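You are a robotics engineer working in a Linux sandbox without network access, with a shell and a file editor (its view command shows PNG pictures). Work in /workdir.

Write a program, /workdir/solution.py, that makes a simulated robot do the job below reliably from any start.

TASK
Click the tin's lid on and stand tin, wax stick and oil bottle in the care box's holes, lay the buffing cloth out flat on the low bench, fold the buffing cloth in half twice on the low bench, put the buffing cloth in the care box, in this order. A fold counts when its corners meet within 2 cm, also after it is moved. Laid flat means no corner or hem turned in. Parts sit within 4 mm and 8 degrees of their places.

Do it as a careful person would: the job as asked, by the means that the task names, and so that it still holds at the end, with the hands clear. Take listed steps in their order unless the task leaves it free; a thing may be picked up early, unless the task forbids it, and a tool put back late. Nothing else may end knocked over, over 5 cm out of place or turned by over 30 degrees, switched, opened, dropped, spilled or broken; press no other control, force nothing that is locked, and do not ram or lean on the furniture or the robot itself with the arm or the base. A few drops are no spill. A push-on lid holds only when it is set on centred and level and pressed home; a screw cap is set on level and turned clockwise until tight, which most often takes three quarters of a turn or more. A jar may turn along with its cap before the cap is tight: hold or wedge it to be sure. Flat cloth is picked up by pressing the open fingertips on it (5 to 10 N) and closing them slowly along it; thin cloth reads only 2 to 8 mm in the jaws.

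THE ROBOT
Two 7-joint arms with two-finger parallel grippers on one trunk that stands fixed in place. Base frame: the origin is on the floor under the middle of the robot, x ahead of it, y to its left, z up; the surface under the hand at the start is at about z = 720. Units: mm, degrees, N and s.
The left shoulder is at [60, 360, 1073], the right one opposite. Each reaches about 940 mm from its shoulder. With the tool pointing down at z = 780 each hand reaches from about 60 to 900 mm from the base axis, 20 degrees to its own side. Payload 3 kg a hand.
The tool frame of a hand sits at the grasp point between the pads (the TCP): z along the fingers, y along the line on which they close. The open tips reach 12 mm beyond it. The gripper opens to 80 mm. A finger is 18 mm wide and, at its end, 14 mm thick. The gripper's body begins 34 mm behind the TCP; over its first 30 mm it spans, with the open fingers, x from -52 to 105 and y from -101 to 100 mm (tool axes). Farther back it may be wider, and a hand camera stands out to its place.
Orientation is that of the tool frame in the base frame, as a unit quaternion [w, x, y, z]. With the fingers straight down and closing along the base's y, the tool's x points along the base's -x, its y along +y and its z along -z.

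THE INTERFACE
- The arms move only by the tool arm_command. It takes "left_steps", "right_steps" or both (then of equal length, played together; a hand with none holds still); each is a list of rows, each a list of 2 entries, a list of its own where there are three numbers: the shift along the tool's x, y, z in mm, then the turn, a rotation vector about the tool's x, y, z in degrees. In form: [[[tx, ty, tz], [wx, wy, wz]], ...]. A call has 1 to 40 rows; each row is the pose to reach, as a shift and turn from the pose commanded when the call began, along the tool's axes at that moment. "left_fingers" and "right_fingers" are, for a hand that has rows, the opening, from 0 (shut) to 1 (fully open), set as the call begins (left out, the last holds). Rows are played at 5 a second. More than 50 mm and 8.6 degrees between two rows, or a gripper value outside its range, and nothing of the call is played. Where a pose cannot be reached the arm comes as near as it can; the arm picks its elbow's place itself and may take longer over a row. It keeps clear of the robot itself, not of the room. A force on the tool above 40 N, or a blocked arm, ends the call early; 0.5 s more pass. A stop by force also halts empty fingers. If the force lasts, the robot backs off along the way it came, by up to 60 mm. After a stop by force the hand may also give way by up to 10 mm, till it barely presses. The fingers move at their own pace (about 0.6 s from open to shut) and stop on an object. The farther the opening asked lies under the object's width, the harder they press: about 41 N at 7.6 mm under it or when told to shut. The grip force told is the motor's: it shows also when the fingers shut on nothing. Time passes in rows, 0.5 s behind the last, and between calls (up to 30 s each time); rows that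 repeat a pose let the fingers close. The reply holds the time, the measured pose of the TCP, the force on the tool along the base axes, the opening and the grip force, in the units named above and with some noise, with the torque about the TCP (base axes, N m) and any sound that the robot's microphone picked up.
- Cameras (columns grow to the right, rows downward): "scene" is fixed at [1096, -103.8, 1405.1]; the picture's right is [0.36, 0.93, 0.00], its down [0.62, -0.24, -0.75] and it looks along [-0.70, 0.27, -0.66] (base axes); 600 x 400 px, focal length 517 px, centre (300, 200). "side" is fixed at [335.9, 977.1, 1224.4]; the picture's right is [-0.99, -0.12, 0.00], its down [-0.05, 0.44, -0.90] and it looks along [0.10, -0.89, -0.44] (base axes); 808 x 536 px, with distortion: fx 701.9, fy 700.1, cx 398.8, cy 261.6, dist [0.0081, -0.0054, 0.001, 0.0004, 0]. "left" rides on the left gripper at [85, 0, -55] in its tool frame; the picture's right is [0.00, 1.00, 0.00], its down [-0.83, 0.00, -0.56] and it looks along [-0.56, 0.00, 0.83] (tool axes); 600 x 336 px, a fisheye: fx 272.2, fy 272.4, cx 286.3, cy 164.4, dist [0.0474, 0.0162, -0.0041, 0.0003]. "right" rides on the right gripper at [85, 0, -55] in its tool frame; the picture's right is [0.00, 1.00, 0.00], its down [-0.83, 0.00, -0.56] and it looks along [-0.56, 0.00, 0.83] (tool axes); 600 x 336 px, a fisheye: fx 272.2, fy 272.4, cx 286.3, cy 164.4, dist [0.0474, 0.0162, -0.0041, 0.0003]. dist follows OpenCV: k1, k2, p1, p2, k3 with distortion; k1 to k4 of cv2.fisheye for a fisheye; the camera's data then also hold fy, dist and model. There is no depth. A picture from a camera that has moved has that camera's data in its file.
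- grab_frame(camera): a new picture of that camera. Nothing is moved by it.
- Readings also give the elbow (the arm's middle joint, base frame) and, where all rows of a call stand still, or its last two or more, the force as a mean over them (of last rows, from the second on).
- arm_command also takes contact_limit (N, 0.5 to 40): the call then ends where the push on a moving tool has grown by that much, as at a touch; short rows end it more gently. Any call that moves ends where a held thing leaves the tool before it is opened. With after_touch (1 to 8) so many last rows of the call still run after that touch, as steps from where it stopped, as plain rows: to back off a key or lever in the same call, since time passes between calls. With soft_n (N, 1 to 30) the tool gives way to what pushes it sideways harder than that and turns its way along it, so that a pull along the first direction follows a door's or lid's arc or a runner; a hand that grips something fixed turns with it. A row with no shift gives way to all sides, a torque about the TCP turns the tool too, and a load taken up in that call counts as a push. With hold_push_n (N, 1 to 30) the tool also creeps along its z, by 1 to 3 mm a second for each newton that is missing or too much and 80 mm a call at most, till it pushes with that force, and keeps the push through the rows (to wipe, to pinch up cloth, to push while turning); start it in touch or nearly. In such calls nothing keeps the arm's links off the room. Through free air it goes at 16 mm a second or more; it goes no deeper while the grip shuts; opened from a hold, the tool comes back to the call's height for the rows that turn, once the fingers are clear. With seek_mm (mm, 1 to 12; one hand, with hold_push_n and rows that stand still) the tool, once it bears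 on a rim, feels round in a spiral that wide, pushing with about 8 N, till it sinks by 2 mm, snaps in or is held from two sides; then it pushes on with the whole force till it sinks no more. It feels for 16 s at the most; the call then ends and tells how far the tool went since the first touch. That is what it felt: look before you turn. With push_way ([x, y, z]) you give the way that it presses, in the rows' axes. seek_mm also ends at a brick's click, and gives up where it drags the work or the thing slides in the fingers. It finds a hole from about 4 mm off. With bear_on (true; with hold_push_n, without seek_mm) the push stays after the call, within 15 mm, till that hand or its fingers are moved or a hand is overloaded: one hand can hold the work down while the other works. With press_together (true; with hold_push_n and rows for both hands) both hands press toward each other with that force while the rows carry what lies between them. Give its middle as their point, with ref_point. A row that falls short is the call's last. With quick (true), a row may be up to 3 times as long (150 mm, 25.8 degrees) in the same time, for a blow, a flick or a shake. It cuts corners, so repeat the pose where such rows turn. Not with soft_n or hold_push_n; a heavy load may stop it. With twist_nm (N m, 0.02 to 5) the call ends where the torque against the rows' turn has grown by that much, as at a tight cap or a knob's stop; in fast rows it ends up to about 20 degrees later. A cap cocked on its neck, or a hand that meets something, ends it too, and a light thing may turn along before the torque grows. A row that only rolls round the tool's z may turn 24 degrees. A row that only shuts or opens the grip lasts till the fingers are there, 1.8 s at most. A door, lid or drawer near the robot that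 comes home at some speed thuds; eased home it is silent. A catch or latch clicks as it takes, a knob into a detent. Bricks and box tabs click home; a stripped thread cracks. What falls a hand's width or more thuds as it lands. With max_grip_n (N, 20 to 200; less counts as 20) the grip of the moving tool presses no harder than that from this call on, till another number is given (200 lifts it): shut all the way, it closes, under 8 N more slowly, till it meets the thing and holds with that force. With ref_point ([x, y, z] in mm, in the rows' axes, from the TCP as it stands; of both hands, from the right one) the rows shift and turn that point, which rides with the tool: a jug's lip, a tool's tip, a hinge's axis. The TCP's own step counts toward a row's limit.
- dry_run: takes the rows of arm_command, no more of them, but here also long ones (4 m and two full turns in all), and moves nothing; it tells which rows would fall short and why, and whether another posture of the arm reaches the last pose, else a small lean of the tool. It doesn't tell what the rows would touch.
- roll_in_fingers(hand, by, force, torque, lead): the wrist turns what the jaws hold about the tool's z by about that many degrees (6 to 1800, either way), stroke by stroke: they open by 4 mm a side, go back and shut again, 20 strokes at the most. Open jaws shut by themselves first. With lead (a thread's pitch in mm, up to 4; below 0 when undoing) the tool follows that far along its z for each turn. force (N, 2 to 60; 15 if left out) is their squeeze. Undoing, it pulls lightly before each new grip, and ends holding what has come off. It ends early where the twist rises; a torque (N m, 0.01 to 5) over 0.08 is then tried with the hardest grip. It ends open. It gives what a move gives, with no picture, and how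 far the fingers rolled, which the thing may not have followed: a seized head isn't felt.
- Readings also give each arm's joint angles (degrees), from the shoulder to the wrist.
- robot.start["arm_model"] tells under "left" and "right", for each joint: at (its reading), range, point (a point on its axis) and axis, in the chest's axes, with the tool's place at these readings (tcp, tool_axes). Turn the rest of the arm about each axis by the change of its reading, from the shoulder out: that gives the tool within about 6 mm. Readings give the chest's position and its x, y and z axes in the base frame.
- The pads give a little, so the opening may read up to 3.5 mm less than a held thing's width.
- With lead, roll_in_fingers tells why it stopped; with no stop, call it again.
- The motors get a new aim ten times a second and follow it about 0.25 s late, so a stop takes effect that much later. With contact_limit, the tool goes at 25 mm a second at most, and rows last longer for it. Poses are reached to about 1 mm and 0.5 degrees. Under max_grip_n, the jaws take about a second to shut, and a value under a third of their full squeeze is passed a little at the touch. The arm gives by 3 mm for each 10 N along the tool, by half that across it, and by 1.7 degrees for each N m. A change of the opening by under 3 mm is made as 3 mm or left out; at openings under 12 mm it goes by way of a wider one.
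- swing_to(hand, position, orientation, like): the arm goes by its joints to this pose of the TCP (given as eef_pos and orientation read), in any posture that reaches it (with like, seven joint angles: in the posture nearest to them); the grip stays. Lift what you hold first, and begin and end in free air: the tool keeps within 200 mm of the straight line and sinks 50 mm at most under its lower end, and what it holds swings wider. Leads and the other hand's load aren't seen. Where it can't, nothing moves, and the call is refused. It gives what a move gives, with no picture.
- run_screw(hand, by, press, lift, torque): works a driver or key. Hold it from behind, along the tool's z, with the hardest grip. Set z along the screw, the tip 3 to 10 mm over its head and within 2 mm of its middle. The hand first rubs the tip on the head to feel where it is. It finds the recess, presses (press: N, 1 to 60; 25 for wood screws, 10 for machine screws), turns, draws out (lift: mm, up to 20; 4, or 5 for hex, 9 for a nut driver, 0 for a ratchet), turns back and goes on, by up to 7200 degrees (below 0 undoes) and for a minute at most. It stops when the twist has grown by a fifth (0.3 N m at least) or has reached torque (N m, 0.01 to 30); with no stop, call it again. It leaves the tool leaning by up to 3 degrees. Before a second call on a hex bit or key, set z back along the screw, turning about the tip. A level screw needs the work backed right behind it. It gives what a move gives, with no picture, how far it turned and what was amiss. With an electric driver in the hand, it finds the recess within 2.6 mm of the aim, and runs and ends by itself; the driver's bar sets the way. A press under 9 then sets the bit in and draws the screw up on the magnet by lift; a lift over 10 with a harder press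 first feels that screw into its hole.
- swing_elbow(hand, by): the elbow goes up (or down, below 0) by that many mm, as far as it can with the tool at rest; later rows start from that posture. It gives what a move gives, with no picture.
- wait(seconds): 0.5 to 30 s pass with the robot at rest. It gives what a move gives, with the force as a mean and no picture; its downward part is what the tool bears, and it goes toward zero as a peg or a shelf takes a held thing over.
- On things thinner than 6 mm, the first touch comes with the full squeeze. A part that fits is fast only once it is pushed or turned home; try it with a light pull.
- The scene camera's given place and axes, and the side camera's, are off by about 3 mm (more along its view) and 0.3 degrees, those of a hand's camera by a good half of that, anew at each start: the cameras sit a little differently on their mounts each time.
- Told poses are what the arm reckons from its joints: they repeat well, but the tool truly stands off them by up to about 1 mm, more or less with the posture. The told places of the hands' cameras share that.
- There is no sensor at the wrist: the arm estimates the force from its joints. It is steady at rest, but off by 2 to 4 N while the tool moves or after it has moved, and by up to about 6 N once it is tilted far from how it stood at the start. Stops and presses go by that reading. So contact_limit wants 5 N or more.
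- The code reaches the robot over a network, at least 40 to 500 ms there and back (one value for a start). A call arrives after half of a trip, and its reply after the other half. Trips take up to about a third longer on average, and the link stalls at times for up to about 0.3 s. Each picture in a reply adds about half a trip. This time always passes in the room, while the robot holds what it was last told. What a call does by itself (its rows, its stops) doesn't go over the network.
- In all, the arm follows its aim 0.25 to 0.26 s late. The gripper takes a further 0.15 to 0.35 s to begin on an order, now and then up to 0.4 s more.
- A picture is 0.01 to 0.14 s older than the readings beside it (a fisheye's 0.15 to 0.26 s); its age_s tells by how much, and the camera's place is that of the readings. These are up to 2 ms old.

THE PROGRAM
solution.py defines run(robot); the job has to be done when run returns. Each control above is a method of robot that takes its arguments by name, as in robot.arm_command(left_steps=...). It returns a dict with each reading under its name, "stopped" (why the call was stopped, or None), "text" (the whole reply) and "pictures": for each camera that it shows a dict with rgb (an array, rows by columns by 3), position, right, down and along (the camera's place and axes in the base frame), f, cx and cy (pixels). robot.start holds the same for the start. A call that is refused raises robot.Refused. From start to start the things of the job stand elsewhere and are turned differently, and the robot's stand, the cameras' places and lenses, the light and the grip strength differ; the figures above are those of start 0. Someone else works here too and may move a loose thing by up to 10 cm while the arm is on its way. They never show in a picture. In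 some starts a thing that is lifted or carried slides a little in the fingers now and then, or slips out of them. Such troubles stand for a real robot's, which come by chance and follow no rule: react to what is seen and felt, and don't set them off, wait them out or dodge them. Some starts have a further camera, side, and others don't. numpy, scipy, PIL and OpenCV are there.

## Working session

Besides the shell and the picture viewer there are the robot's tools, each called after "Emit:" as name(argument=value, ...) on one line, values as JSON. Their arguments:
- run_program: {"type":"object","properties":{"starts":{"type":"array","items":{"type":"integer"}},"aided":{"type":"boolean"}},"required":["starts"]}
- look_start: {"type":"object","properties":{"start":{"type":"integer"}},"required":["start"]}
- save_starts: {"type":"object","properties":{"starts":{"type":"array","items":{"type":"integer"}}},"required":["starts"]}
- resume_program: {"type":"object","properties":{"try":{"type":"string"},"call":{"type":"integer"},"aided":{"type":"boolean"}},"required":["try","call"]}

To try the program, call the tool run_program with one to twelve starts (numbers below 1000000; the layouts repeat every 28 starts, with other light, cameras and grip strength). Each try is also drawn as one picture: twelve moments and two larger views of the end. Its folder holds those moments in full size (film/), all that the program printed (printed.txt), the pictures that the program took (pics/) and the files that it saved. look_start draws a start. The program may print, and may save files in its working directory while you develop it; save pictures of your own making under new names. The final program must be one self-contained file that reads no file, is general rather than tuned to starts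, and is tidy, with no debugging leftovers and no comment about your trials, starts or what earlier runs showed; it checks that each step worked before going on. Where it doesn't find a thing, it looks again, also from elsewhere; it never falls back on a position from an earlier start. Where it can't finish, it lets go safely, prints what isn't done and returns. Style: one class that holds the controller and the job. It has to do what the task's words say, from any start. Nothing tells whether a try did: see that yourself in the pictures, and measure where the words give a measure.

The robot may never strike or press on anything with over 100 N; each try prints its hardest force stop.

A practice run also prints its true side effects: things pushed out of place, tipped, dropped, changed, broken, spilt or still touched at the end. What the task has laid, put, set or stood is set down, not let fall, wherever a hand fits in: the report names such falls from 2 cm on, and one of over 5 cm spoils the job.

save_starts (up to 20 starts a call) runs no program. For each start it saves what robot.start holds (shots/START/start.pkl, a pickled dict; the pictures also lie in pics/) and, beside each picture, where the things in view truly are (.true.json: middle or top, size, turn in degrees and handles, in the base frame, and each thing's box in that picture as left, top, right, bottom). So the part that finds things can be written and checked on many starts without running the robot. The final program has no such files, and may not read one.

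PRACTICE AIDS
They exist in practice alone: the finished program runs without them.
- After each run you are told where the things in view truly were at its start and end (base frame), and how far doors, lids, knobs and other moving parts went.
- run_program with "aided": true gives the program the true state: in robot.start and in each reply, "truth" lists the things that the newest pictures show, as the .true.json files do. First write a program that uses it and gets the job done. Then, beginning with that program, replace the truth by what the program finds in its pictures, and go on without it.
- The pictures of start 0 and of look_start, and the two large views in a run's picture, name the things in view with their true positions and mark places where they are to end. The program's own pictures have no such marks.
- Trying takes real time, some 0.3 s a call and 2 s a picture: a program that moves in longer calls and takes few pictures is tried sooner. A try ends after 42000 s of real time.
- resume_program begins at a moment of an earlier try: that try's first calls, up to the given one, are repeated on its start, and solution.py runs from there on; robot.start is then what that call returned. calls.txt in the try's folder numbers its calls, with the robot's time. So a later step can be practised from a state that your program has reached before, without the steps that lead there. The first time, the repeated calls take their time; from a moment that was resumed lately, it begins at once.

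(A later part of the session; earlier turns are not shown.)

```bash
cd /workdir && cat src/f_ctl.py src/g_rigid.py src/z_dev.py dev/r1.py dev/build.sh
```

```text
class CareBoxJob:
    """The controller of both arms, and the job."""

    def __init__(self, robot):
        self.robot = robot
        self.reading = robot.start
        self.aim = {hand: self.pose(hand) for hand in SHOULDER}
        self.white = {hand: bench_tint(robot.start['pictures'][hand]) for hand in SHOULDER}
        self.camera_error = {hand: np.zeros(2) for hand in SHOULDER}
        self.box = None
        self.things = {}
        self.load = None

    # ---------------------------------------------------------------- arms and cameras

    def pose(self, hand):
        w, x, y, z = self.reading[hand + '_orientation']
        return np.array(self.reading[hand + '_eef_pos'], float), Rotation.from_quat([x, y, z, w]).as_matrix()

    def opening(self, hand):
        return self.reading[hand + '_opening']

    def rows(self, hand, path):
        position, axes = self.aim[hand]
        return [[((p - position) @ axes).tolist(), Rotation.from_matrix(axes.T @ a).as_rotvec(degrees=True).tolist()]
                for p, a in path]

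    def play(self, paths, fingers=None, **options):
        """Plays a list of poses for each hand; tells whether a touch ended it. Any other stop is an error."""
        feeling = 'contact_limit' in options or 'hold_push_n' in options
        for first in range(0, len(next(iter(paths.values()))), 40):
            call = {hand + '_steps': self.rows(hand, path[first:first + 40]) for hand, path in paths.items()}
            call.update({hand + '_fingers': width / 80 for hand, width in (fingers or {}).items()})
            self.reading = self.robot.arm_command(**call, **options)
            stopped, short = self.reading['stopped'], False
            dev_call(self, paths, first, options)  #D
            for hand, path in paths.items():
                (position, axes), (goal, goal_axes) = self.pose(hand), path[first:first + 40][-1]
                short |= np.linalg.norm(position - goal) > 12 or angle_between(axes, goal_axes) > 5
                if stopped or feeling or np.linalg.norm(position - goal) > 2:
                    self.aim[hand] = position, axes
                else:
                    self.aim[hand] = goal, goal_axes
            if stopped and feeling:
                return True
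            if stopped or (short and not feeling):
                raise RuntimeError(stopped or 'an arm fell short')
        return False

    def move(self, *legs, step=45, pace=8, rest=0, fingers=None, **options):
        """Goes straight through the legs, each of which gives a pose for one hand or both."""
        paths = {hand: [self.aim[hand]] for leg in legs for hand in leg}
        for leg in legs:
            ends = {hand: leg.get(hand, path[-1]) for hand, path in paths.items()}
            count = max(rows_needed(hand, paths[hand][-1], end, step, pace) for hand, end in ends.items())
            for hand, end in ends.items():
                paths[hand] += between(hand, paths[hand][-1], end, count)
        return self.play({hand: path[1:] + path[-1:] * rest for hand, path in paths.items()}, fingers, **options)

    def stay(self, hands, rows, width=None, **options):
        fingers = None if width is None else {hand: width for hand in hands}
        return self.play({hand: [self.aim[hand]] * rows for hand in hands}, fingers, **options)

    def settle(self, hand, pose, **options):
        """Moves to a pose in free air and takes out what the arm misses it by."""
        self.move({hand: pose}, rest=2, **options)
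        if np.linalg.norm(self.pose(hand)[0] - pose[0]) > 0.4:
            self.aim[hand] = self.pose(hand)
            self.move({hand: pose}, rest=1)

    def swing(self, hand, pose):
        """Goes through free air to a pose, and arrives with the elbow up."""
        reach = azimuth(pose[0][:2] - SHOULDER[hand])
        roll = twist(hand, *pose)[1] - 180 - reach
        sign = 1 if hand == 'right' else -1
        x, y, z, w = Rotation.from_matrix(pose[1]).as_quat().tolist()
        self.reading = self.robot.swing_to(hand=hand, position=pose[0].tolist(), orientation=[w, x, y, z],
                                           like=[float(sign * reach), 20, 0, 110, 0, 60, float(-sign * roll)])
        dev_call(self, {hand: [pose]}, 0, {'swing': 1})  #D
        self.aim[hand] = self.pose(hand)
        if self.reading['stopped']:
            raise RuntimeError(self.reading['stopped'])

    def can_follow(self, hand, poses):
        if any(abs(twist(hand, *pose)[1] - wrist_middle(hand, pose[0])) > 155 for pose in poses):
            return False
        path = [self.aim[hand]]
        for pose in poses:
            path += between(hand, path[-1], pose, min(rows_needed(hand, path[-1], pose, 200, 40), 39 // len(poses)))
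        reply = self.robot.dry_run(**{hand + '_steps': self.rows(hand, path[1:])})
        dev_dry(self, hand, poses, reply)  #D
        return not any('fall short' in key for key in reply)

    def picture(self, hand):
        reply = self.robot.grab_frame(camera=hand)
        picture = dict(reply['pictures'][hand])
        across, down = self.camera_error[hand]
        picture['position'] = picture['position'] + across * picture['right'] + down * picture['down']
        dev_picture(self, hand, picture, reply)  #D
        return prepare(picture, self.white[hand], self.pose(hand), self.opening(hand))

    @staticmethod
    def viewpoint(target, distance, side=180, slant=0):
        """The pose from which a hand's camera looks at a point from above, or by a slant from its own side."""
        axes = tool(side, 34 - slant)
        return target - axes @ (distance * CAMERA_ALONG + CAMERA_AT), axes

    def look(self, hand, pose):
        self.move({hand: pose}, rest=2, fingers={hand: 80})
        return self.picture(hand)

    def rise(self, hand, z):
        position, axes = self.aim[hand]
        if position[2] < z - 1:
            self.move({hand: (at(position, z), axes)})

    def park(self, hand):
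        self.rise(hand, 950)
        self.swing(hand, (at(SHOULDER[hand] + (440, 0), 1100), tool(180)))

    def unwind(self, hand):
        """Brings an arm whose elbow has wandered back into a plain posture."""
        joints = self.reading[hand + '_joint angles']
        if max(abs(joints[2]), abs(joints[4])) > 45:
            self.rise(hand, 950)
            position, axes = self.aim[hand]
            away = SHOULDER[hand] + 520 * unit(position[:2] - SHOULDER[hand])
            self.swing(hand, (at(away, 1000), tool(150 if hand == 'left' else 240)))

    # ---------------------------------------------------------------- finding the box and the things

    def in_box(self, x, y, z):
        return self.box.middle + self.box.axes @ (x, y, z)

    def find_box(self):
        """Finds the box, and from its holes how far the left camera sits off its told place."""
        self.camera_error['left'] = np.zeros(2)
        for target in ((540, 60), (540, -120), (560, 240), (660, 60)):
            self.box = spot_box(self.look('left', self.viewpoint(at(target, INSERT), 440)))
            if self.box:
                over = self.in_box(5, 116, INSERT + 150)
                views = [self.look('left', (over, tool(side))) for side in (235, 145, 55)]
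                self.box, error, contrast = fit_box(views, self.box)
                log('box', self.box.middle.round(1), round(azimuth(self.box.axes[:, 0]), 1), 'camera', error.round(1), 'contrast %.2f' % contrast)  #D
                if contrast > 0.25:
                    self.camera_error['left'] = error
                    return
        raise RuntimeError('the care box was not found')

    def survey(self, names, around=None):
        """Looks for things from three sides: all over the board and the bench, or close round a point."""
        self.rise('left', 880)
        self.unwind('left')
        if around is None:
            views = [(self.in_box(-20, 200, BOARD), 320, 90, 30), (self.in_box(0, 200, BOARD), 320, 180, 30),
                     (self.in_box(50, 150, BOARD), 430, 180, 0)]
        else:
            views = [(around, 260, 80, 15), (around, 260, 190, 15), (around, 280, 135, -10)]
        poses = [self.viewpoint(*view) for view in views]
        pictures = [self.look('left', pose) for pose in poses if self.can_follow('left', [pose])][::-1]
        for name in names:
            self.things.pop(name, None)
        for name in sorted(names, key=list(PROFILES).index):
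            pose = search(name, pictures, self.box, self.things) if len(pictures) > 1 else None
            dev_thing(self, name, pose, 'survey')  #D
            if pose and pose.match > (0.5 if name == 'lid' else 0.08):
                self.things[name] = pose

    def find(self, name):
        """Makes sure that a thing's place is known; unless it stands upright, it is looked at from close by."""
        for around in (None, self.in_box(-60, 330, BOARD), self.in_box(200, 200, BOARD), self.in_box(0, 0, BOARD)):
            if name not in self.things:
                self.survey([name], around)
        if name in self.things and tilt(self.things[name]) > 1:
            self.survey([name], self.things[name].middle)
        if name not in self.things:
            raise RuntimeError(f'the {name} was not found')
        return self.things[name]

    def confirm(self, name, picture):
        """Refits a thing in a close picture, and tells how far it moved; forgets it if it is no longer there."""
        old = self.things.pop(name)
        middle, spread = old.middle, (4, 4, 0, 0, 0, 8)
        if tilt(old) < 1:
            middle = at(middle, terrain(self.box, outside(name, old)).max() + height(name) / 2)
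        pose = climb(matcher(name, [picture], 4, self.things), middle, old.axes, spread)
        pose = climb(matcher(name, [picture], 1.5, self.things), pose.middle, pose.axes, np.divide(spread, 4), 8, 30)
        dev_thing(self, name, pose, 'confirm')  #D
        if pose.match < (0.6 if name == 'lid' else 0.15):
            raise RuntimeError(f'the {name} is no longer in its place')
        self.things[name] = pose
        return np.linalg.norm(pose.middle - old.middle)

    def obstacles(self, name, pose, ground):
        """Points of what stands round a pose, but for the named thing and the ground that it rests on."""
        points = grid(pose[0] - 250, pose[0] + 250, 0, 3).reshape(-1, 3)
        points[:, 2] = terrain(self.box, points)
        level = points[:, 2] <= ground + 1
        points[level & (np.linalg.norm(points[:, :2] - pose[0][:2], axis=1) < 75), 2] -= 10
        keep = ~level | (np.arange(len(points)) % 7 == 0)
        return np.vstack([points[keep]] + [outside(other, p) for other, p in self.things.items() if other != name])

    def choose(self, hand, name, poses, width, ground, before=(), enough=8):
        """Of some poses, the first that is clear enough of all else and in reach; failing that, the clearest."""
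        gaps = [min(hand_gap(pose, width, self.obstacles(name, pose, ground)), enough) for pose in poses]
        order = [k for k in np.argsort(np.negative(gaps), kind='stable') if gaps[k] > 0.5
                 and abs(twist(hand, *poses[k])[1] - wrist_middle(hand, poses[k][0])) < 150]
        for k in order[:10]:
            if self.can_follow(hand, [*before, raised(poses[k], 100), poses[k]]):
                log('   chose', k, 'gap %.1f' % gaps[k], 'side %.0f' % twist(hand, *poses[k])[1])  #D
                return poses[k]
        return None

    # ---------------------------------------------------------------- picking and placing

    def grip_poses(self, name, lean=0):
        """Ways to take a thing: from above if it stands, else across it with the hand leaning toward its top."""
        thing = self.things[name]
        axis = thing.axes[:, 2]
        if tilt(thing) < 1:
            point = thing.middle + (GRIP_HEIGHT[name] - height(name) / 2) * UP
            sides = np.arange(45, 300, 15.0) if name != 'stick' else azimuth(thing.axes[:, 0]) + np.arange(0, 360, 90)
            return [(point, tool(side)) for side in sorted(sides, key=lambda side: abs(wrap(side - 165)))]
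        point = thing.middle + axis * (height(name) / 2 - (12 if squat(name) else 18))
        point[2] = max(point[2], outside(name, thing)[:, 2].min() + 14.5 + 9 * np.sin(np.radians(lean)))
        return [(point, tool(azimuth(axis) + flip, lean, azimuth(-axis))) for flip in (0, 180)]

    def ground_under(self, name):
        return terrain(self.box, outside(name, self.things[name])).min()

    def pick(self, hand, name, grip):
        """Takes a thing by the given pose, which follows the thing if a last look shows it a little elsewhere."""
        width = 2 * radius(name)
        self.rise(hand, 865)
        hover = raised(grip, max(outside(name, self.things[name])[:, 2].max() + 45 - grip[0][2], 60))
        self.move({hand: (at(grip[0], max(hover[0][2], 865)), grip[1])}, {hand: hover}, rest=2, fingers={hand: 80})
        old = self.things[name]
        if self.confirm(name, self.picture(hand)) > 12:
            raise RuntimeError(f'the {name} has been moved')
        thing = self.things[name]
        spin = thing.axes @ old.axes.T if name == 'stick' or tilt(thing) > 1 else np.eye(3)
        grip = thing.middle + spin @ (grip[0] - old.middle), spin @ grip[1]
        self.settle(hand, raised(grip, 32), fingers={hand: min(width + 18, 80)})
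        if self.move({hand: grip}, step=8, contact_limit=8):
            self.things.pop(name)
            raise RuntimeError(f'the fingers met something on the way to the {name}')
        self.stay([hand], 3, 0)
        del self.things[name]
        if abs(self.opening(hand) - width + 1) > 5:
            raise RuntimeError(f'the {name} is not in the fingers')
        position, axes = self.pose(hand)
        middle = (thing.middle - position) @ axes * (1, 0, 1)
        self.load = SimpleNamespace(name=name, hand=hand, middle=middle, axes=axes.T @ thing.axes)

    def holding_at(self, middle, axes):
        """The hand's pose, turned as given, that puts the middle of its load at a point."""
        return middle - axes @ self.load.middle, axes

    def carry(self, pose, over=0):
        """Carries the load to a pose, clear of what stands on the way."""
        hand, name = self.load.hand, self.load.name
        start = self.aim[hand]
        way = np.linspace(start[0], pose[0], 20)
        tops = [outside(other, thing)[:, 2].max() for other, thing in self.things.items()
                if np.linalg.norm(way[:, :2] - thing.middle[:2], axis=1).min() < 85]
        z = max(max([RIM, *tops]) + 14 + GRIP_HEIGHT[name], 820, start[0][2] + over)
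        self.move({hand: (at(start[0], z), start[1])}, {hand: (at(pose[0], max(z, pose[0][2])), pose[1])},
                  {hand: pose}, step=30, rest=2)

    def release(self, spare=20):
        hand, self.load = self.load.hand, None
        self.stay([hand], 2, min(self.opening(hand) + spare, 80))
        position, axes = self.aim[hand]
        self.move({hand: (position - 35 * axes[:, 2], axes)}, step=12)

    def set_down(self, pose):
        """Sets the load down at a pose, by touch, and lets go."""
        hand, name = self.load.hand, self.load.name
        self.carry(raised(pose, 15))
        self.move({hand: raised(pose, -12)}, step=4, contact_limit=6)
        position, axes = self.pose(hand)
        self.things[name] = SimpleNamespace(middle=position + axes @ self.load.middle, axes=axes @ self.load.axes)
        self.release()

    def free_spots(self, name):
        """Places on the bench in front of the board that the left hand reaches with ease."""
        spots = [self.in_box(x, y, BENCH) for x in (215, 245, 275) for y in (150, 200, 100, 250)]
        spots = [spot for spot in spots if np.linalg.norm(spot[:2] - SHOULDER['left']) < 775
                 and all(np.linalg.norm(spot[:2] - p.middle[:2]) > 90 for o, p in self.things.items() if o != name)]
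        return sorted(spots, key=lambda spot: np.linalg.norm(spot[:2] - SHOULDER['left']) > 730)

    def resting_poses(self, name, grip, lean, sides):
        """Poses of a hand with this grip that rest the thing on a free spot, leaning as given toward each side."""
        thing = self.things[name]
        axis = thing.axes[:, 2]
        spin = azimuth(axis) if tilt(thing) > 1 else azimuth(grip[1][:, 0])
        tip = turn(heading(spin + 90), lean - tilt(thing))
        lowest = ((outside(name, thing) - grip[0]) @ tip.T)[:, 2].min()
        poses = []
        for spot in self.free_spots(name):
            for side in sides:
                change = turn(UP, side - spin) @ tip
                poses.append((at(spot + change @ (grip[0] - thing.middle), BENCH - lowest), change @ grip[1]))
        return poses

    def stand_up(self, name):
        """Moves a thing to a free spot: upright if a hand can manage that, else lying so that it can next time."""
        slope, width, ground = tilt(self.things[name]), 2 * radius(name) + 18, self.ground_under(name)
        rock = 22 if squat(name) else 0
        if slope < 50:
            ways = [('left', min(slope, lean), 0, (55, 100, 145, 190, 235, 280, 325, 10)) for lean in (30, 15, 0)]
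        else:
            ways = [('left', 24, rock, (55, 40, 70)), ('left', 0, 90, (55,)), ('right', 0, 90, (55,))]
        for hand, lean, end_lean, sides in ways:
            if hand == 'right':
                self.park('left')
            for option in self.grip_poses(name, lean)[:1 if end_lean < 90 < 2 * slope else 6]:
                grip = self.choose(hand, name, [option], width, ground, enough=3)
                rest = grip and self.choose(hand, name, self.resting_poses(name, grip, end_lean, sides), width, BENCH,
                                            [raised(grip, 100)])
                if rest:
                    self.pick(hand, name, grip)
                    self.set_down(rest)
                    if hand == 'right':
                        self.park(hand)
                    return self.survey([name], self.things[name].middle)
        self.things.pop(name)
        raise RuntimeError(f'no hand can get at the {name}')

    def standing(self, name, firmly=False):
        """Has a thing stand upright, and if asked wholly on one level, as it must to be pressed on."""
        for _ in range(4):
            thing = self.find(name)
            ring = thing.middle + (radius(name) - 2) * np.array([heading(a) for a in range(0, 360, 20)])
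            if tilt(thing) < 1 and not (firmly and np.ptp(terrain(self.box, ring)) > 0):
                return
            self.stand_up(name)
        raise RuntimeError(f'the {name} does not stand')

    def take(self, name):
        self.unwind('left')
        grip = self.choose('left', name, self.grip_poses(name), 2 * radius(name) + 18, self.ground_under(name))
        if grip is None:
            self.things.pop(name)
            raise RuntimeError(f'the left hand cannot get at the {name}')
        self.pick('left', name, grip)

    # ---------------------------------------------------------------- lid, tin, wax stick and bottle

    def close_tin(self):
        self.standing('open tin', firmly=True)
        self.standing('lid')
        self.take('lid')
        tin = self.things['open tin']
        side = azimuth(self.aim['left'][1][:, 0])
        seat = tin.middle + (height('tin') - height('open tin') / 2 - height('lid') / 2) * UP
        sides = sorted(np.arange(45, 300, 15.0), key=lambda s: abs(wrap(s - side)))
        home = self.choose('left', 'open tin', [self.holding_at(seat, tool(s)) for s in sides], 70, BOARD)
        self.carry(raised(home, 70))
        picture = self.picture('left')
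        self.confirm('open tin', picture)
        tin = self.things['open tin']
        seat = tin.middle + (height('tin') - height('open tin') / 2 - height('lid') / 2) * UP
        home = self.holding_at(seat, home[1])
        self.settle('left', raised(home, 18))
        self.move({'left': raised(home, -4)}, step=3, contact_limit=6)
        log('   lid touch', (self.pose('left')[0] - home[0]).round(1))  #D
        self.picture('left')  #D
        self.stay(['left'], 8, hold_push_n=30)
        log('   lid pressed', (self.pose('left')[0] - home[0]).round(1), self.reading['text'].split('chest axes')[1][60:])  #D
        self.picture('left')  #D
        if self.pose('left')[0][2] - home[0][2] > 2:
            self.move({'left': raised(self.aim['left'], -16)}, step=1, contact_limit=40)
            log('   lid forced', (self.pose('left')[0] - home[0]).round(1), self.reading['text'].split('chest axes')[1][60:])  #D
        del self.things['open tin']
        self.load = SimpleNamespace(name='tin', hand='left', axes=self.load.axes,
                                    middle=self.load.middle + (0, 0, (height('tin') - height('lid')) / 2))
        self.move({'left': raised(home, 12)}, rest=2)
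        self.picture('left')  #D

    def insert(self, name):
        """Stands the load in its hole."""
        x, y, _ = HOLES[name]
        seat = self.in_box(x, y, FLOOR + height(name) / 2)
        axes = self.aim['left'][1]
        if name == 'stick':
            first = azimuth(self.box.axes[:, 0]) - azimuth((axes @ self.load.axes)[:, 0])
            spins = wrap(first + np.arange(0, 360, 90))
        else:
            spins = np.arange(-180, 180, 6.0)
        poses = [self.holding_at(seat, turn(UP, spin) @ axes) for spin in sorted(spins, key=abs)]
        home = self.choose('left', name, poses, self.opening('left') + 7, FLOOR, enough=3)
        depth = INSERT - FLOOR
        self.carry(raised(home, depth + 30))
        self.picture('left')  #D
        self.settle('left', raised(home, depth + 6))
        self.move({'left': raised(home, -6)}, step=3, contact_limit=6)
        log('   insert', name, (self.pose('left')[0] - home[0]).round(1))  #D
        if self.pose('left')[0][2] - home[0][2] > 5:
            self.stay(['left'], 3, hold_push_n=8, seek_mm=4)
            log('   seek', name, (self.pose('left')[0] - home[0]).round(1), self.reading['text'].split('chest axes')[1][60:])  #D
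        self.things[name] = SimpleNamespace(middle=seat, axes=self.box.axes)
        self.release(7)
        self.move({'left': raised(home, 70)}, rest=2, fingers={'left': 80})
        self.confirm(name, self.picture('left'))


import pickle, time, traceback
DEV = SimpleNamespace(n=0, truth=None, t=time.time())
TRUE = {'open tin': 'polish tin', 'tin': 'polish tin', 'lid': 'polish lid', 'stick': 'wax stick', 'bottle': 'oil bottle', 'cloth': 'buffing cloth', 'box': 'care box'}
def log(*a):
    with open('log.txt', 'a') as f: print(*a, file=f)
def true(name):
    for t in DEV.truth or []:
        if t['name'] == TRUE[name] and 'centre' in t: return t
def dev_call(job, paths, first, options):
    DEV.n += 1; r = job.reading; DEV.truth = r.get('truth')
    known = ('eef_pos', 'orientation', 'force', 'torque', 'opening', 'angles', 'elbow', 'chest', 'clock', 'text', 'pictures', 'truth', 'stopped')
    extra = {k: v for k, v in r.items() if not any(w in k for w in known)}
    for h, p in paths.items():
        pm, rm = job.pose(h); g = p[first:first + 40][-1]
        log(f'  #{DEV.n} {h[0]} t={r["clock"]} rt={time.time()-DEV.t:.0f} n={len(p)} {",".join(k[:6] for k in options)} at {pm.round()} err {(pm-g[0]).round(1)} {angle_between(rm, g[1]):.1f} F {np.round(r[h+"_contact_force"])} op {r[h+"_opening"]} J {np.round(r[h+"_joint angles"]).astype(int).tolist()} {r["stopped"] or ""} {extra or ""}')
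def dev_dry(job, hand, poses, reply):
    DEV.n += 1
    bad = [v for k, v in reply.items() if 'fall short' in k]
    if bad: log(f'  #{DEV.n} dry {hand} {poses[-1][0].round()} side {twist(hand, *poses[-1])[1]:.0f} FAIL', str(bad)[:140])
def dev_picture(job, hand, picture, reply):
    DEV.n += 1; DEV.truth = reply.get('truth')
    import inspect
    note = [f.function for f in inspect.stack()[2:5] if f.function not in ('look', '<listcomp>')][0]
    log(f'  #{DEV.n} picture {hand} {note}', ' '.join(f"{k[0]}{np.array(true(k)['centre']).astype(int).tolist()}/{true(k)['tilt']}" for k in ('tin', 'lid', 'stick', 'bottle') if true(k)) if not getattr(DEV, 'cloth', 0) else '')
    if getattr(DEV, 'cloth', 0) and true('cloth'): t = true('cloth'); log('     cloth', np.array(t['own_corners']).astype(int).tolist(), 'top', t['top_z'], 'open', t['lies_open'])
    pickle.dump({'pic': picture, 'truth': DEV.truth, 'white': job.white[hand], 'load': job.load and dict(vars(job.load)), 'last': {k: v for k, v in job.reading.items() if k not in ('pictures', 'text', 'arm_model')}}, open(f'p{DEV.n:03d}_{note}.pkl', 'wb'))
def dev_thing(job, name, pose, note):
    t = true(name)
    if pose is None: return log('   ', note, name, 'None')
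    log('   ', note, name, pose.middle.round(1), 'tilt %.0f az %.0f match %.2f' % (tilt(pose), azimuth(pose.axes[:, 2 if tilt(pose) > 1 else 0]), pose.match), t and f"err {(pose.middle - t['centre']).round(1)} true tilt {t['tilt']}")


def run(robot):
    job = CareBoxJob(robot)
    job.park('right')
    job.find_box()
    job.survey(['lid', 'open tin', 'stick', 'bottle'])
    def tin():
        job.close_tin(); job.insert('tin')
    def other(name):
        job.standing(name); job.take(name); job.insert(name)
    for step in (tin, lambda: other('stick'), lambda: other('bottle')):
        for attempt in range(2):
            try:
                step(); break
            except Exception as e:
                log('ERROR', traceback.format_exc()[-400:] if not isinstance(e, RuntimeError) else e)
                job.picture('left')
                if job.load and job.opening('left') > 8: return
                job.load = None
                job.move({'left': raised(job.aim['left'], 60)}, fingers={'left': 80})
#!/bin/bash
# usage: build.sh main.py   (dev build)
cd /workdir; cat src/[a-y]_*.py src/z_dev.py "$@" > solution.py; python -m py_compile solution.py
```

View /workdir/start0/pics/000_scene.png

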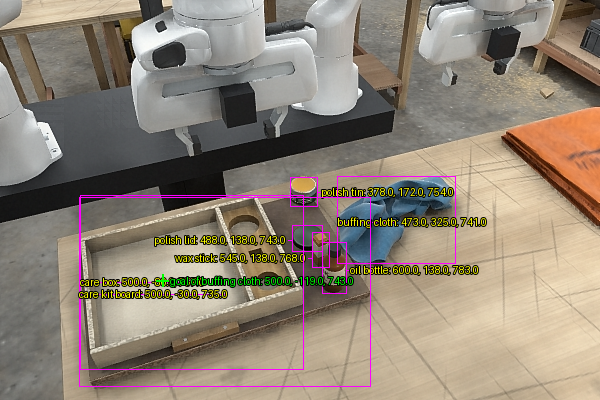

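```bash
cd /workdir && cat dev/base1.py dev/t3.py; cat dev/lib.py dev/mont.py dev/show.py; ls runs/006_start0 runs/006_start0/film
```

```text
import time
import numpy as np, cv2
from scipy.spatial.transform import Rotation as Rot

DOWN = np.diag([-1.0, 1.0, -1.0])
CAM = np.array([85, 0, -55.0])
T0 = time.time()
def log(*a):
    with open('log.txt', 'a') as f: print(*a, file=f)
def rz(d): return Rot.from_euler('z', d, degrees=True).as_matrix()
def ry(d): return Rot.from_euler('y', d, degrees=True).as_matrix()
def rx(d): return Rot.from_euler('x', d, degrees=True).as_matrix()
def q2m(q): return Rot.from_quat([q[1], q[2], q[3], q[0]]).as_matrix()
def m2q(m):
    x, y, z, w = Rot.from_matrix(m).as_quat(); return [float(w), float(x), float(y), float(z)]
def unit(v): return np.asarray(v, float) / np.linalg.norm(v)
def ang(a, b): return np.degrees(Rot.from_matrix(a.T @ b).magnitude())
def aim(az, dip, roll=0):
    """tool pointing to azimuth az, dip below level, camera on top"""
    return rz(az) @ ry(dip - 90) @ rz(180) @ DOWN @ rz(roll)
def project(p, X):
    X = np.asarray(X, float); c = (X - p['position']) @ np.array([p['right'], p['down'], p['along']]).T
    if p.get('model') == 'fisheye':
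        r = np.hypot(c[..., 0], c[..., 1]) + 1e-9; t = np.arctan2(r, c[..., 2]); k = p['dist']
        s = t * (1 + k[0] * t**2 + k[1] * t**4 + k[2] * t**6 + k[3] * t**8) / r
    else: s = 1 / c[..., 2]
    return np.stack([p['cx'] + p['f'] * c[..., 0] * s, p['cy'] + p.get('fy', p['f']) * c[..., 1] * s], -1)
def ortho(p, x0, x1, y0, y1, z, res=1.0):
    xs = np.arange(x0, x1, res); ys = np.arange(y0, y1, res)
    X = np.stack(list(np.meshgrid(xs, ys, indexing='ij')) + [np.full((len(xs), len(ys)), z)], -1)
    uv = project(p, X).astype(np.float32)
    return cv2.remap(p['rgb'], uv[..., 0], uv[..., 1], cv2.INTER_LINEAR)
def blue(rgb):
    hsv = cv2.cvtColor(rgb, cv2.COLOR_RGB2HSV)
    m = ((hsv[..., 0] > 90) & (hsv[..., 0] < 115) & (hsv[..., 1] > 55)).astype(np.uint8)
    m = cv2.morphologyEx(m, cv2.MORPH_OPEN, np.ones((3, 3), np.uint8))
    n, lab, st, _ = cv2.connectedComponentsWithStats(m)
    return (lab == 1 + np.argmax(st[1:, 4])).astype(np.uint8) if n > 1 else m

class Ctl:
    def __init__(s, robot):
        s.robot = robot; s.last = robot.start; s.truth = robot.start.get('truth'); s.n = 0
        s.cmd = {h: s.pose(h) for h in ('left', 'right')}
    def pose(s, h):
        return np.array(s.last[h + '_eef_pos'], float), q2m(s.last[h + '_orientation'])
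    def force(s, h): return np.array(s.last[h + '_contact_force'])
    def rows(s, h, path):
        p0, r0 = s.cmd[h]
        return [[(r0.T @ (p - p0)).tolist(), Rot.from_matrix(r0.T @ r).as_rotvec(degrees=True).tolist()] for p, r in path]
    def go(s, *legs, step=45, turn=8.0, fingers=None, hold=0, **kw):
        hands = sorted({h for l in legs for h in l})
        at = {h: s.cmd[h] for h in hands}; paths = {h: [] for h in hands}
        for l in legs:
            to = {h: (at[h][0] if l.get(h, at[h])[0] is None else np.array(l.get(h, at[h])[0], float), at[h][1] if l.get(h, at[h])[1] is None else l.get(h, at[h])[1]) for h in hands}
            n = max([1] + [int(np.ceil(max(np.linalg.norm(to[h][0] - at[h][0]) / step, ang(at[h][1], to[h][1]) / turn))) for h in hands])
            for h in hands:
                (p0, r0), (p, r) = at[h], to[h]; rv = Rot.from_matrix(r0.T @ r).as_rotvec()
                paths[h] += [(p0 + (p - p0) * t, r0 @ Rot.from_rotvec(rv * t).as_matrix()) for t in np.arange(1, n + 1) / n]
            at = to
        for h in hands: paths[h] += [at[h]] * hold
        return s.play(paths, fingers, **kw)
    def play(s, paths, fingers=None, **kw):
        n = len(next(iter(paths.values())))
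        for i in range(0, n, 40):
            a = {h + '_steps': s.rows(h, p[i:i + 40]) for h, p in paths.items()}
            for h, f in (fingers or {}).items(): a[h + '_fingers'] = f
            t = time.time()
            s.last = s.robot.arm_command(**a, **kw); s.n += 1; s.truth = s.last.get('truth')
            for h, p in paths.items():
                s.cmd[h] = p[min(i + 39, n - 1)]
                pm, rm = s.pose(h)
                err = pm - s.cmd[h][0]; ea = ang(rm, s.cmd[h][1])
                log(f'  #{s.n} {h[0]} t={s.last["clock"]} rt={time.time()-t:.0f} n={n} at {pm.round()} err {err.round(1)} {ea:.1f} F {s.last[h+"_contact_force"]} op {s.last[h+"_opening"]} g {s.last[h+"_grasp_force"]} J {np.round(s.last[h+"_joint angles"]).astype(int).tolist()} {s.last["stopped"] or ""} {s.last.get("sound", "")}')
                if s.last['stopped'] or 'hold_push_n' in kw:
                    f = s.force(h); s.cmd[h] = pm - 0.3 * rm[:, 2] * (f @ rm[:, 2]), rm
                elif (np.linalg.norm(err) > 1.5 or ea > 0.7) and np.linalg.norm(s.force(h)) < 5: s.cmd[h] = pm, rm
            if s.last['stopped']: break
        return s.last
    def grab(s, cam, note=''):
        r = s.robot.grab_frame(camera=cam); s.n += 1
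        s.truth = r.get('truth')
        log(f'  #{s.n} grab {cam} {note}'); s.corners()
        p = r['pictures'][cam]
        if note:
            import pickle
            pickle.dump({'pic': p, 'truth': s.truth, 'last': {k: v for k, v in s.last.items() if k not in ('pictures', 'text', 'arm_model')}}, open(f'p{s.n:03d}_{note}.pkl', 'wb'))
        return p
    def look_pose(s, cam_pos, yaw=0, pitch=34):
        R = rz(yaw) @ ry(pitch) @ DOWN
        return np.array(cam_pos, float) - R @ CAM, R
    def thing(s, name):
        for t in s.truth or []:
            if t['name'] == name and 'centre' in t: return t
    def corners(s):
        t = s.thing('buffing cloth')
        if t: log('    cloth', np.array(t['own_corners']).astype(int).tolist(), 'top', t['top_z'], 'open', t['lies_open']); return np.array(t['own_corners'])
    def still(s, hs, n, f=None, **kw):
        hs = [hs] if isinstance(hs, str) else hs
        return s.play({h: [s.cmd[h]] * n for h in hs}, None if f is None else {h: f for h in hs}, **kw)
    def pinch(s, goals, opening=40, push=7, z0=720, **kw):
        hs = list(goals)
        s.go({h: ([xy[0], xy[1], 830], R) for h, (xy, R) in goals.items()}, {h: ([xy[0], xy[1], z0 + 12 + 8], R) for h, (xy, R) in goals.items()}, fingers={h: opening / 80 for h in hs})
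        s.still(hs, 4, hold_push_n=push)
        s.still(hs, 2, 0, hold_push_n=push, **kw)
    def outline(s, box, note='top', at=None):
        at = at if at is not None else [box[0] + 40, box[1] + 490, 1130]
        p0, r0 = s.cmd['left']
        s.go({'left': ([p0[0], p0[1], max(p0[2], 850)], None)}, {'left': s.look_pose(at)}, fingers={'left': 1.0}, hold=1)
        p = s.grab('left', note)
        m = blue(ortho(p, 200, 960, box[1] + 150, box[1] + 850, 724))
        c = max(cv2.findContours(m, cv2.RETR_EXTERNAL, cv2.CHAIN_APPROX_NONE)[0], key=len)[:, 0, ::-1] + np.array([200, box[1] + 150.])
        return c, np.argwhere(m) + np.array([200, box[1] + 150.])
def close_along(v, near=0):
    a = np.degrees(np.arctan2(v[1], v[0])) - 90
    a = (a - near + 90) % 180 - 90 + near
    return rz(a) @ DOWN
def cam_dir(c_az, lean_az=0, lean=0):
    """tool down, camera toward azimuth c_az, tips leaning toward lean_az"""
    return rz(lean_az) @ ry(-lean) @ rz(-lean_az) @ rz(c_az - 180) @ DOWN

def stretch_lay(c, box, dist, yl=None, feel=True, Rl=None):
    yr = box[1] + 325
    x0 = min(770, 60 + np.sqrt(900**2 - (yr + 360)**2))
    Rl = cam_dir(90) if Rl is None else Rl
    Rr_hi = aim(65, 42, 180); Rr_lo = cam_dir(270, 90, 15)
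    c.go({'right': ([x0, yr, 1090], Rr_hi), 'left': ([x0, yr + dist - (25 if feel else 0), 1090], Rl)}, step=40, hold=1)
    if feel:
        c.go({'left': ([x0, yr + dist + 30, 1090], None)}, step=5, contact_limit=5); c.corners()
        dist = c.pose('left')[0][1] - yr - 8
    c.grab('scene', 'sheet')
    c.go({'right': ([x0 - 15, yr, 1040], Rr_hi), 'left': ([x0 - 15, yr + dist, 1040], Rl)}, {'right': ([x0 - 345, yr, 742], Rr_lo), 'left': ([x0 - 345, yr + dist, 742], Rl)}, step=30)
    c.corners()

def run(robot):
    c = Ctl(robot)
    box = np.array(c.thing('care box')['centre'])
    var = int(round(robot.start['left_eef_pos'][0] * 10)) % 2
    log('var', var)
    ct, pts = c.outline(box)
    mid = pts.mean(0); d = np.linalg.norm(ct - mid, axis=1) - 1000 * (ct[:, 1] < box[1] + 400)
    e = ct[np.argmax(d)]; u = unit(pts[np.linalg.norm(pts - e, axis=1) < 50].mean(0) - e)
    c.pinch({'left': (e + 18 * u, close_along([u[1], -u[0]], -60))}, opening=50)
    p = c.cmd['left'][0]
    H = np.array([480, min(box[1] + 470, 360), 1400.]); az = 80; dv = rz(az) @ [1, 0, 0]
    c.go({'left': (p + [0, 0, 150], None)}, {'left': (H, cam_dir(90)), 'right': ([H[0] - 50, H[1] - 300, 1130], aim(az, 35, 180))}, hold=2)
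    c.grab('right', 'hang'); K = c.corners(); ia = np.argmin(K[:, 2]); A = K[ia]
    H[2] += np.clip(980 - A[2], -100, 60); L = c.pose('left')[0][2] - A[2]; A[2] = H[2] - L
    c.go({'left': (H, None), 'right': (A - 110 * dv + [0, 0, 14], aim(az, 0, 180))}, fingers={'right': 1}, hold=2)
    c.grab('right', 'pre'); A = c.corners()[ia]
    c.go({'right': (A + 3 * dv + [0, 0, 14], None)}, step=30); c.grab('right', 'at')
    c.still('right', 3, 0); c.grab('right', 'shut')
    stretch_lay(c, box, L - 20)
    c.still('left', 2, 1)
    ct, pts = c.outline(box, 'flap', [box[0] + 40, box[1] + 540, 1130]); K = c.corners()
    cand = [K[(ia + 1) % 4], K[(ia + 3) % 4]]
    dd = [np.linalg.norm(ct - k[:2], axis=1).min() for k in cand]; log('dist to outline', dd)
    B = cand[int(np.argmin(dd))][:2]; A = K[ia][:2]
    t = unit(B - A); n = np.array([-t[1], t[0]])
    near = pts[np.linalg.norm(pts - B, axis=1) < 40].mean(0) - B
    n *= np.sign(n @ near)
    u = unit(near)
    if var: c.pinch({'left': (B - 14 * t + 12 * n, cam_dir(np.degrees(np.arctan2(t[1], t[0]))))}, opening=34)
    else: c.pinch({'left': (B + 24 * u, cam_dir(np.degrees(np.arctan2(-u[1], -u[0]))))}, opening=44)
    c.grab('left', 'grip')
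    pl, pr = c.cmd['left'][0], c.cmd['right'][0]
    c.go({'left': (pl + [-20, -10, 120], None), 'right': (pr + [20, 0, 120], None)})
    stretch_lay(c, box, 305)
    c.grab('left', 'laid'); c.grab('right', 'laid')
    c.still(['left', 'right'], 2, 0.5)
    pl, pr = c.cmd['left'][0], c.cmd['right'][0]
    c.go({'right': (pr + [-15, -10, 90], None), 'left': (pl + [-15, 10, 90], None)}, {'right': ([400, box[1] + 100, 1000], cam_dir(270))})
    c.outline(box, 'flat')
import sys,pickle,glob,os,json,time; sys.path.insert(0,'/workdir/dev')
for f in sorted(glob.glob('/workdir/src/[a-e]_*.py')): exec(compile(open(f).read(),f,'exec'))
from mont import mont
NAME={'open tin':'polish tin','tin':'polish tin','lid':'polish lid','stick':'wax stick','bottle':'oil bottle'}
def th(d,name):
    for t in d['truth'] or []:
        if t['name']==name and 'centre' in t: return t
WH={}
def load(f):
    d=pickle.load(open(f,'rb')); p=d['pic']
    if 'tint' not in p:
        st=int(f.split('_start')[1].split('/')[0]); cam='left' if np.linalg.norm(p['position']-d['last']['left_eef_pos'])<110 else 'right'
        if 'white' in d: w=d['white']
        else:
            if (st,cam) not in WH: WH[st,cam]=bench_tint(pickle.load(open(f'/workdir/shots/{st}/start.pkl','rb'))['pictures'][cam])
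            w=WH[st,cam]
        L_=d['last']; q=L_[cam+'_orientation']; d['pose']=(np.array(L_[cam+'_eef_pos']),Rotation.from_quat(q[1:]+q[:1]).as_matrix()); d['pic']=prepare(p,w,d['pose'],L_[cam+'_opening'])
    return d
def draw(p,name,t,h=60,sc=2.2,o=None):
    pts,nor,col=surface(name,2.5); X=pts@t.axes.T+t.middle; vis=((nor@t.axes.T)*(p['position']-X)).sum(1)>0
    u=project(p,t.middle); uv=(project(p,X)-u+h-.5)*sc+sc/2-.5
    o=cv2.resize(cv2.getRectSubPix(p['rgb'][:,:,::-1].copy(),(2*h,2*h),(float(u[0]),float(u[1]))),None,fx=sc,fy=sc,interpolation=cv2.INTER_CUBIC)
    cv2.polylines(o,[cv2.convexHull(uv.round().astype(np.int32))],True,(0,0,255),1)
    top=uv[pts[:,2]>height(name)/2-1.1]; cv2.polylines(o,[cv2.convexHull(top.round().astype(np.int32))],True,(255,255,0),1)
    return o
import sys,cv2,numpy as np,os
def mont(files,out,cols=2,scale=1.0):
    ims=[]
    for f in files:
        im=cv2.imread(f) if isinstance(f,str) else f
        if scale!=1: im=cv2.resize(im,None,fx=scale,fy=scale,interpolation=cv2.INTER_CUBIC if scale>1 else cv2.INTER_AREA)
        if isinstance(f,str): cv2.putText(im,os.path.basename(f)[:-4],(4,14),0,0.5,(0,255,255),1)
        ims.append(im)
    h=max(i.shape[0] for i in ims); w=max(i.shape[1] for i in ims)
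    ims=[cv2.copyMakeBorder(i,0,h-i.shape[0],0,w-i.shape[1],cv2.BORDER_CONSTANT) for i in ims]
    while len(ims)%cols: ims.append(np.zeros_like(ims[0]))
    cv2.imwrite(out,np.vstack([np.hstack(ims[i:i+cols]) for i in range(0,len(ims),cols)]))
if __name__=='__main__':
    mont(sys.argv[3:],'/workdir/dev/m.png',int(sys.argv[1]),float(sys.argv[2]))
import sys,pickle,glob,os; sys.path.insert(0,'/workdir/dev')
import numpy as np,cv2
from base1 import ortho,project
from mont import mont
def th(d,name):
    for t in d['truth'] or []:
        if t['name']==name and 'centre' in t: return t
def top(f,res=1.6,z=722,half=290):
    d=pickle.load(open(f,'rb')); t=th(d,'buffing cloth'); c=np.array(t['centre'])
    x0,y0=c[0]-half,c[1]-half
    o=ortho(d['pic'],x0,x0+2*half,y0,y0+2*half,z,res)[:,:,::-1].copy()
    for k in t['own_corners']: cv2.circle(o,(int((k[1]-y0)/res),int((k[0]-x0)/res)),3,(0,0,255),-1)
    cv2.putText(o,f.split('/')[-2][4:]+' '+os.path.basename(f)[1:-4]+' %.2f'%t['lies_open'],(3,14),0,0.5,(0,255,255),1)
    return o
def raw(f):
    d=pickle.load(open(f,'rb')); t=th(d,'buffing cloth'); o=d['pic']['rgb'][:,:,::-1].copy()
    if t:
      for k in project(d['pic'],np.array(t['own_corners'])): cv2.circle(o,tuple(int(v) for v in np.clip(k,-999,999)),2,(0,0,255),-1)
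    cv2.putText(o,f.split('/')[-2][4:]+' '+os.path.basename(f)[1:-4],(3,14),0,0.5,(0,255,255),1)
    return o
if __name__=='__main__':
    mode,cols,sc=sys.argv[1],int(sys.argv[2]),float(sys.argv[3])
    mont([top(f,sc) if mode=='top' else raw(f) for f in sys.argv[4:]],'/workdir/dev/m.png',cols,1 if mode=='top' else sc)
runs/006_start0:
calls.txt
film
film.png
log.txt
p002_top.pkl
p007_hang.pkl
p009_pre.pkl
p011_at.pkl
p013_shut.pkl
p016_sheet.pkl
p020_flap.pkl
p024_grip.pkl
p028_sheet.pkl
p030_laid.pkl
p031_laid.pkl
p035_flat.pkl
pics
printed.txt
solution.py

runs/006_start0/film:
00_0s.png
01_6s.png
02_22s.png
03_27s.png
04_34s.png
05_34s.png
06_51s.png
07_56s.png
08_62s.png
09_62s.png
10_76s.png
11_77s.png
```

```bash
cd /workdir && python dev/show.py top 5 1.8 runs/006_start{0,1,4,5,6}/p*_top.pkl runs/006_start{0,1,4,5,6}/p*_flap.pkl runs/006_start{0,1,4,5,6}/p*_flat.pkl; cp dev/m.png dev/m1.png; python dev/show.py raw 3 0.9 runs/006_start{0,1,4}/p*_hang.pkl runs/006_start{0,1,4}/p*_pre.pkl runs/006_start{0,1,4}/p*_at.pkl
```

```text
(no output)
```

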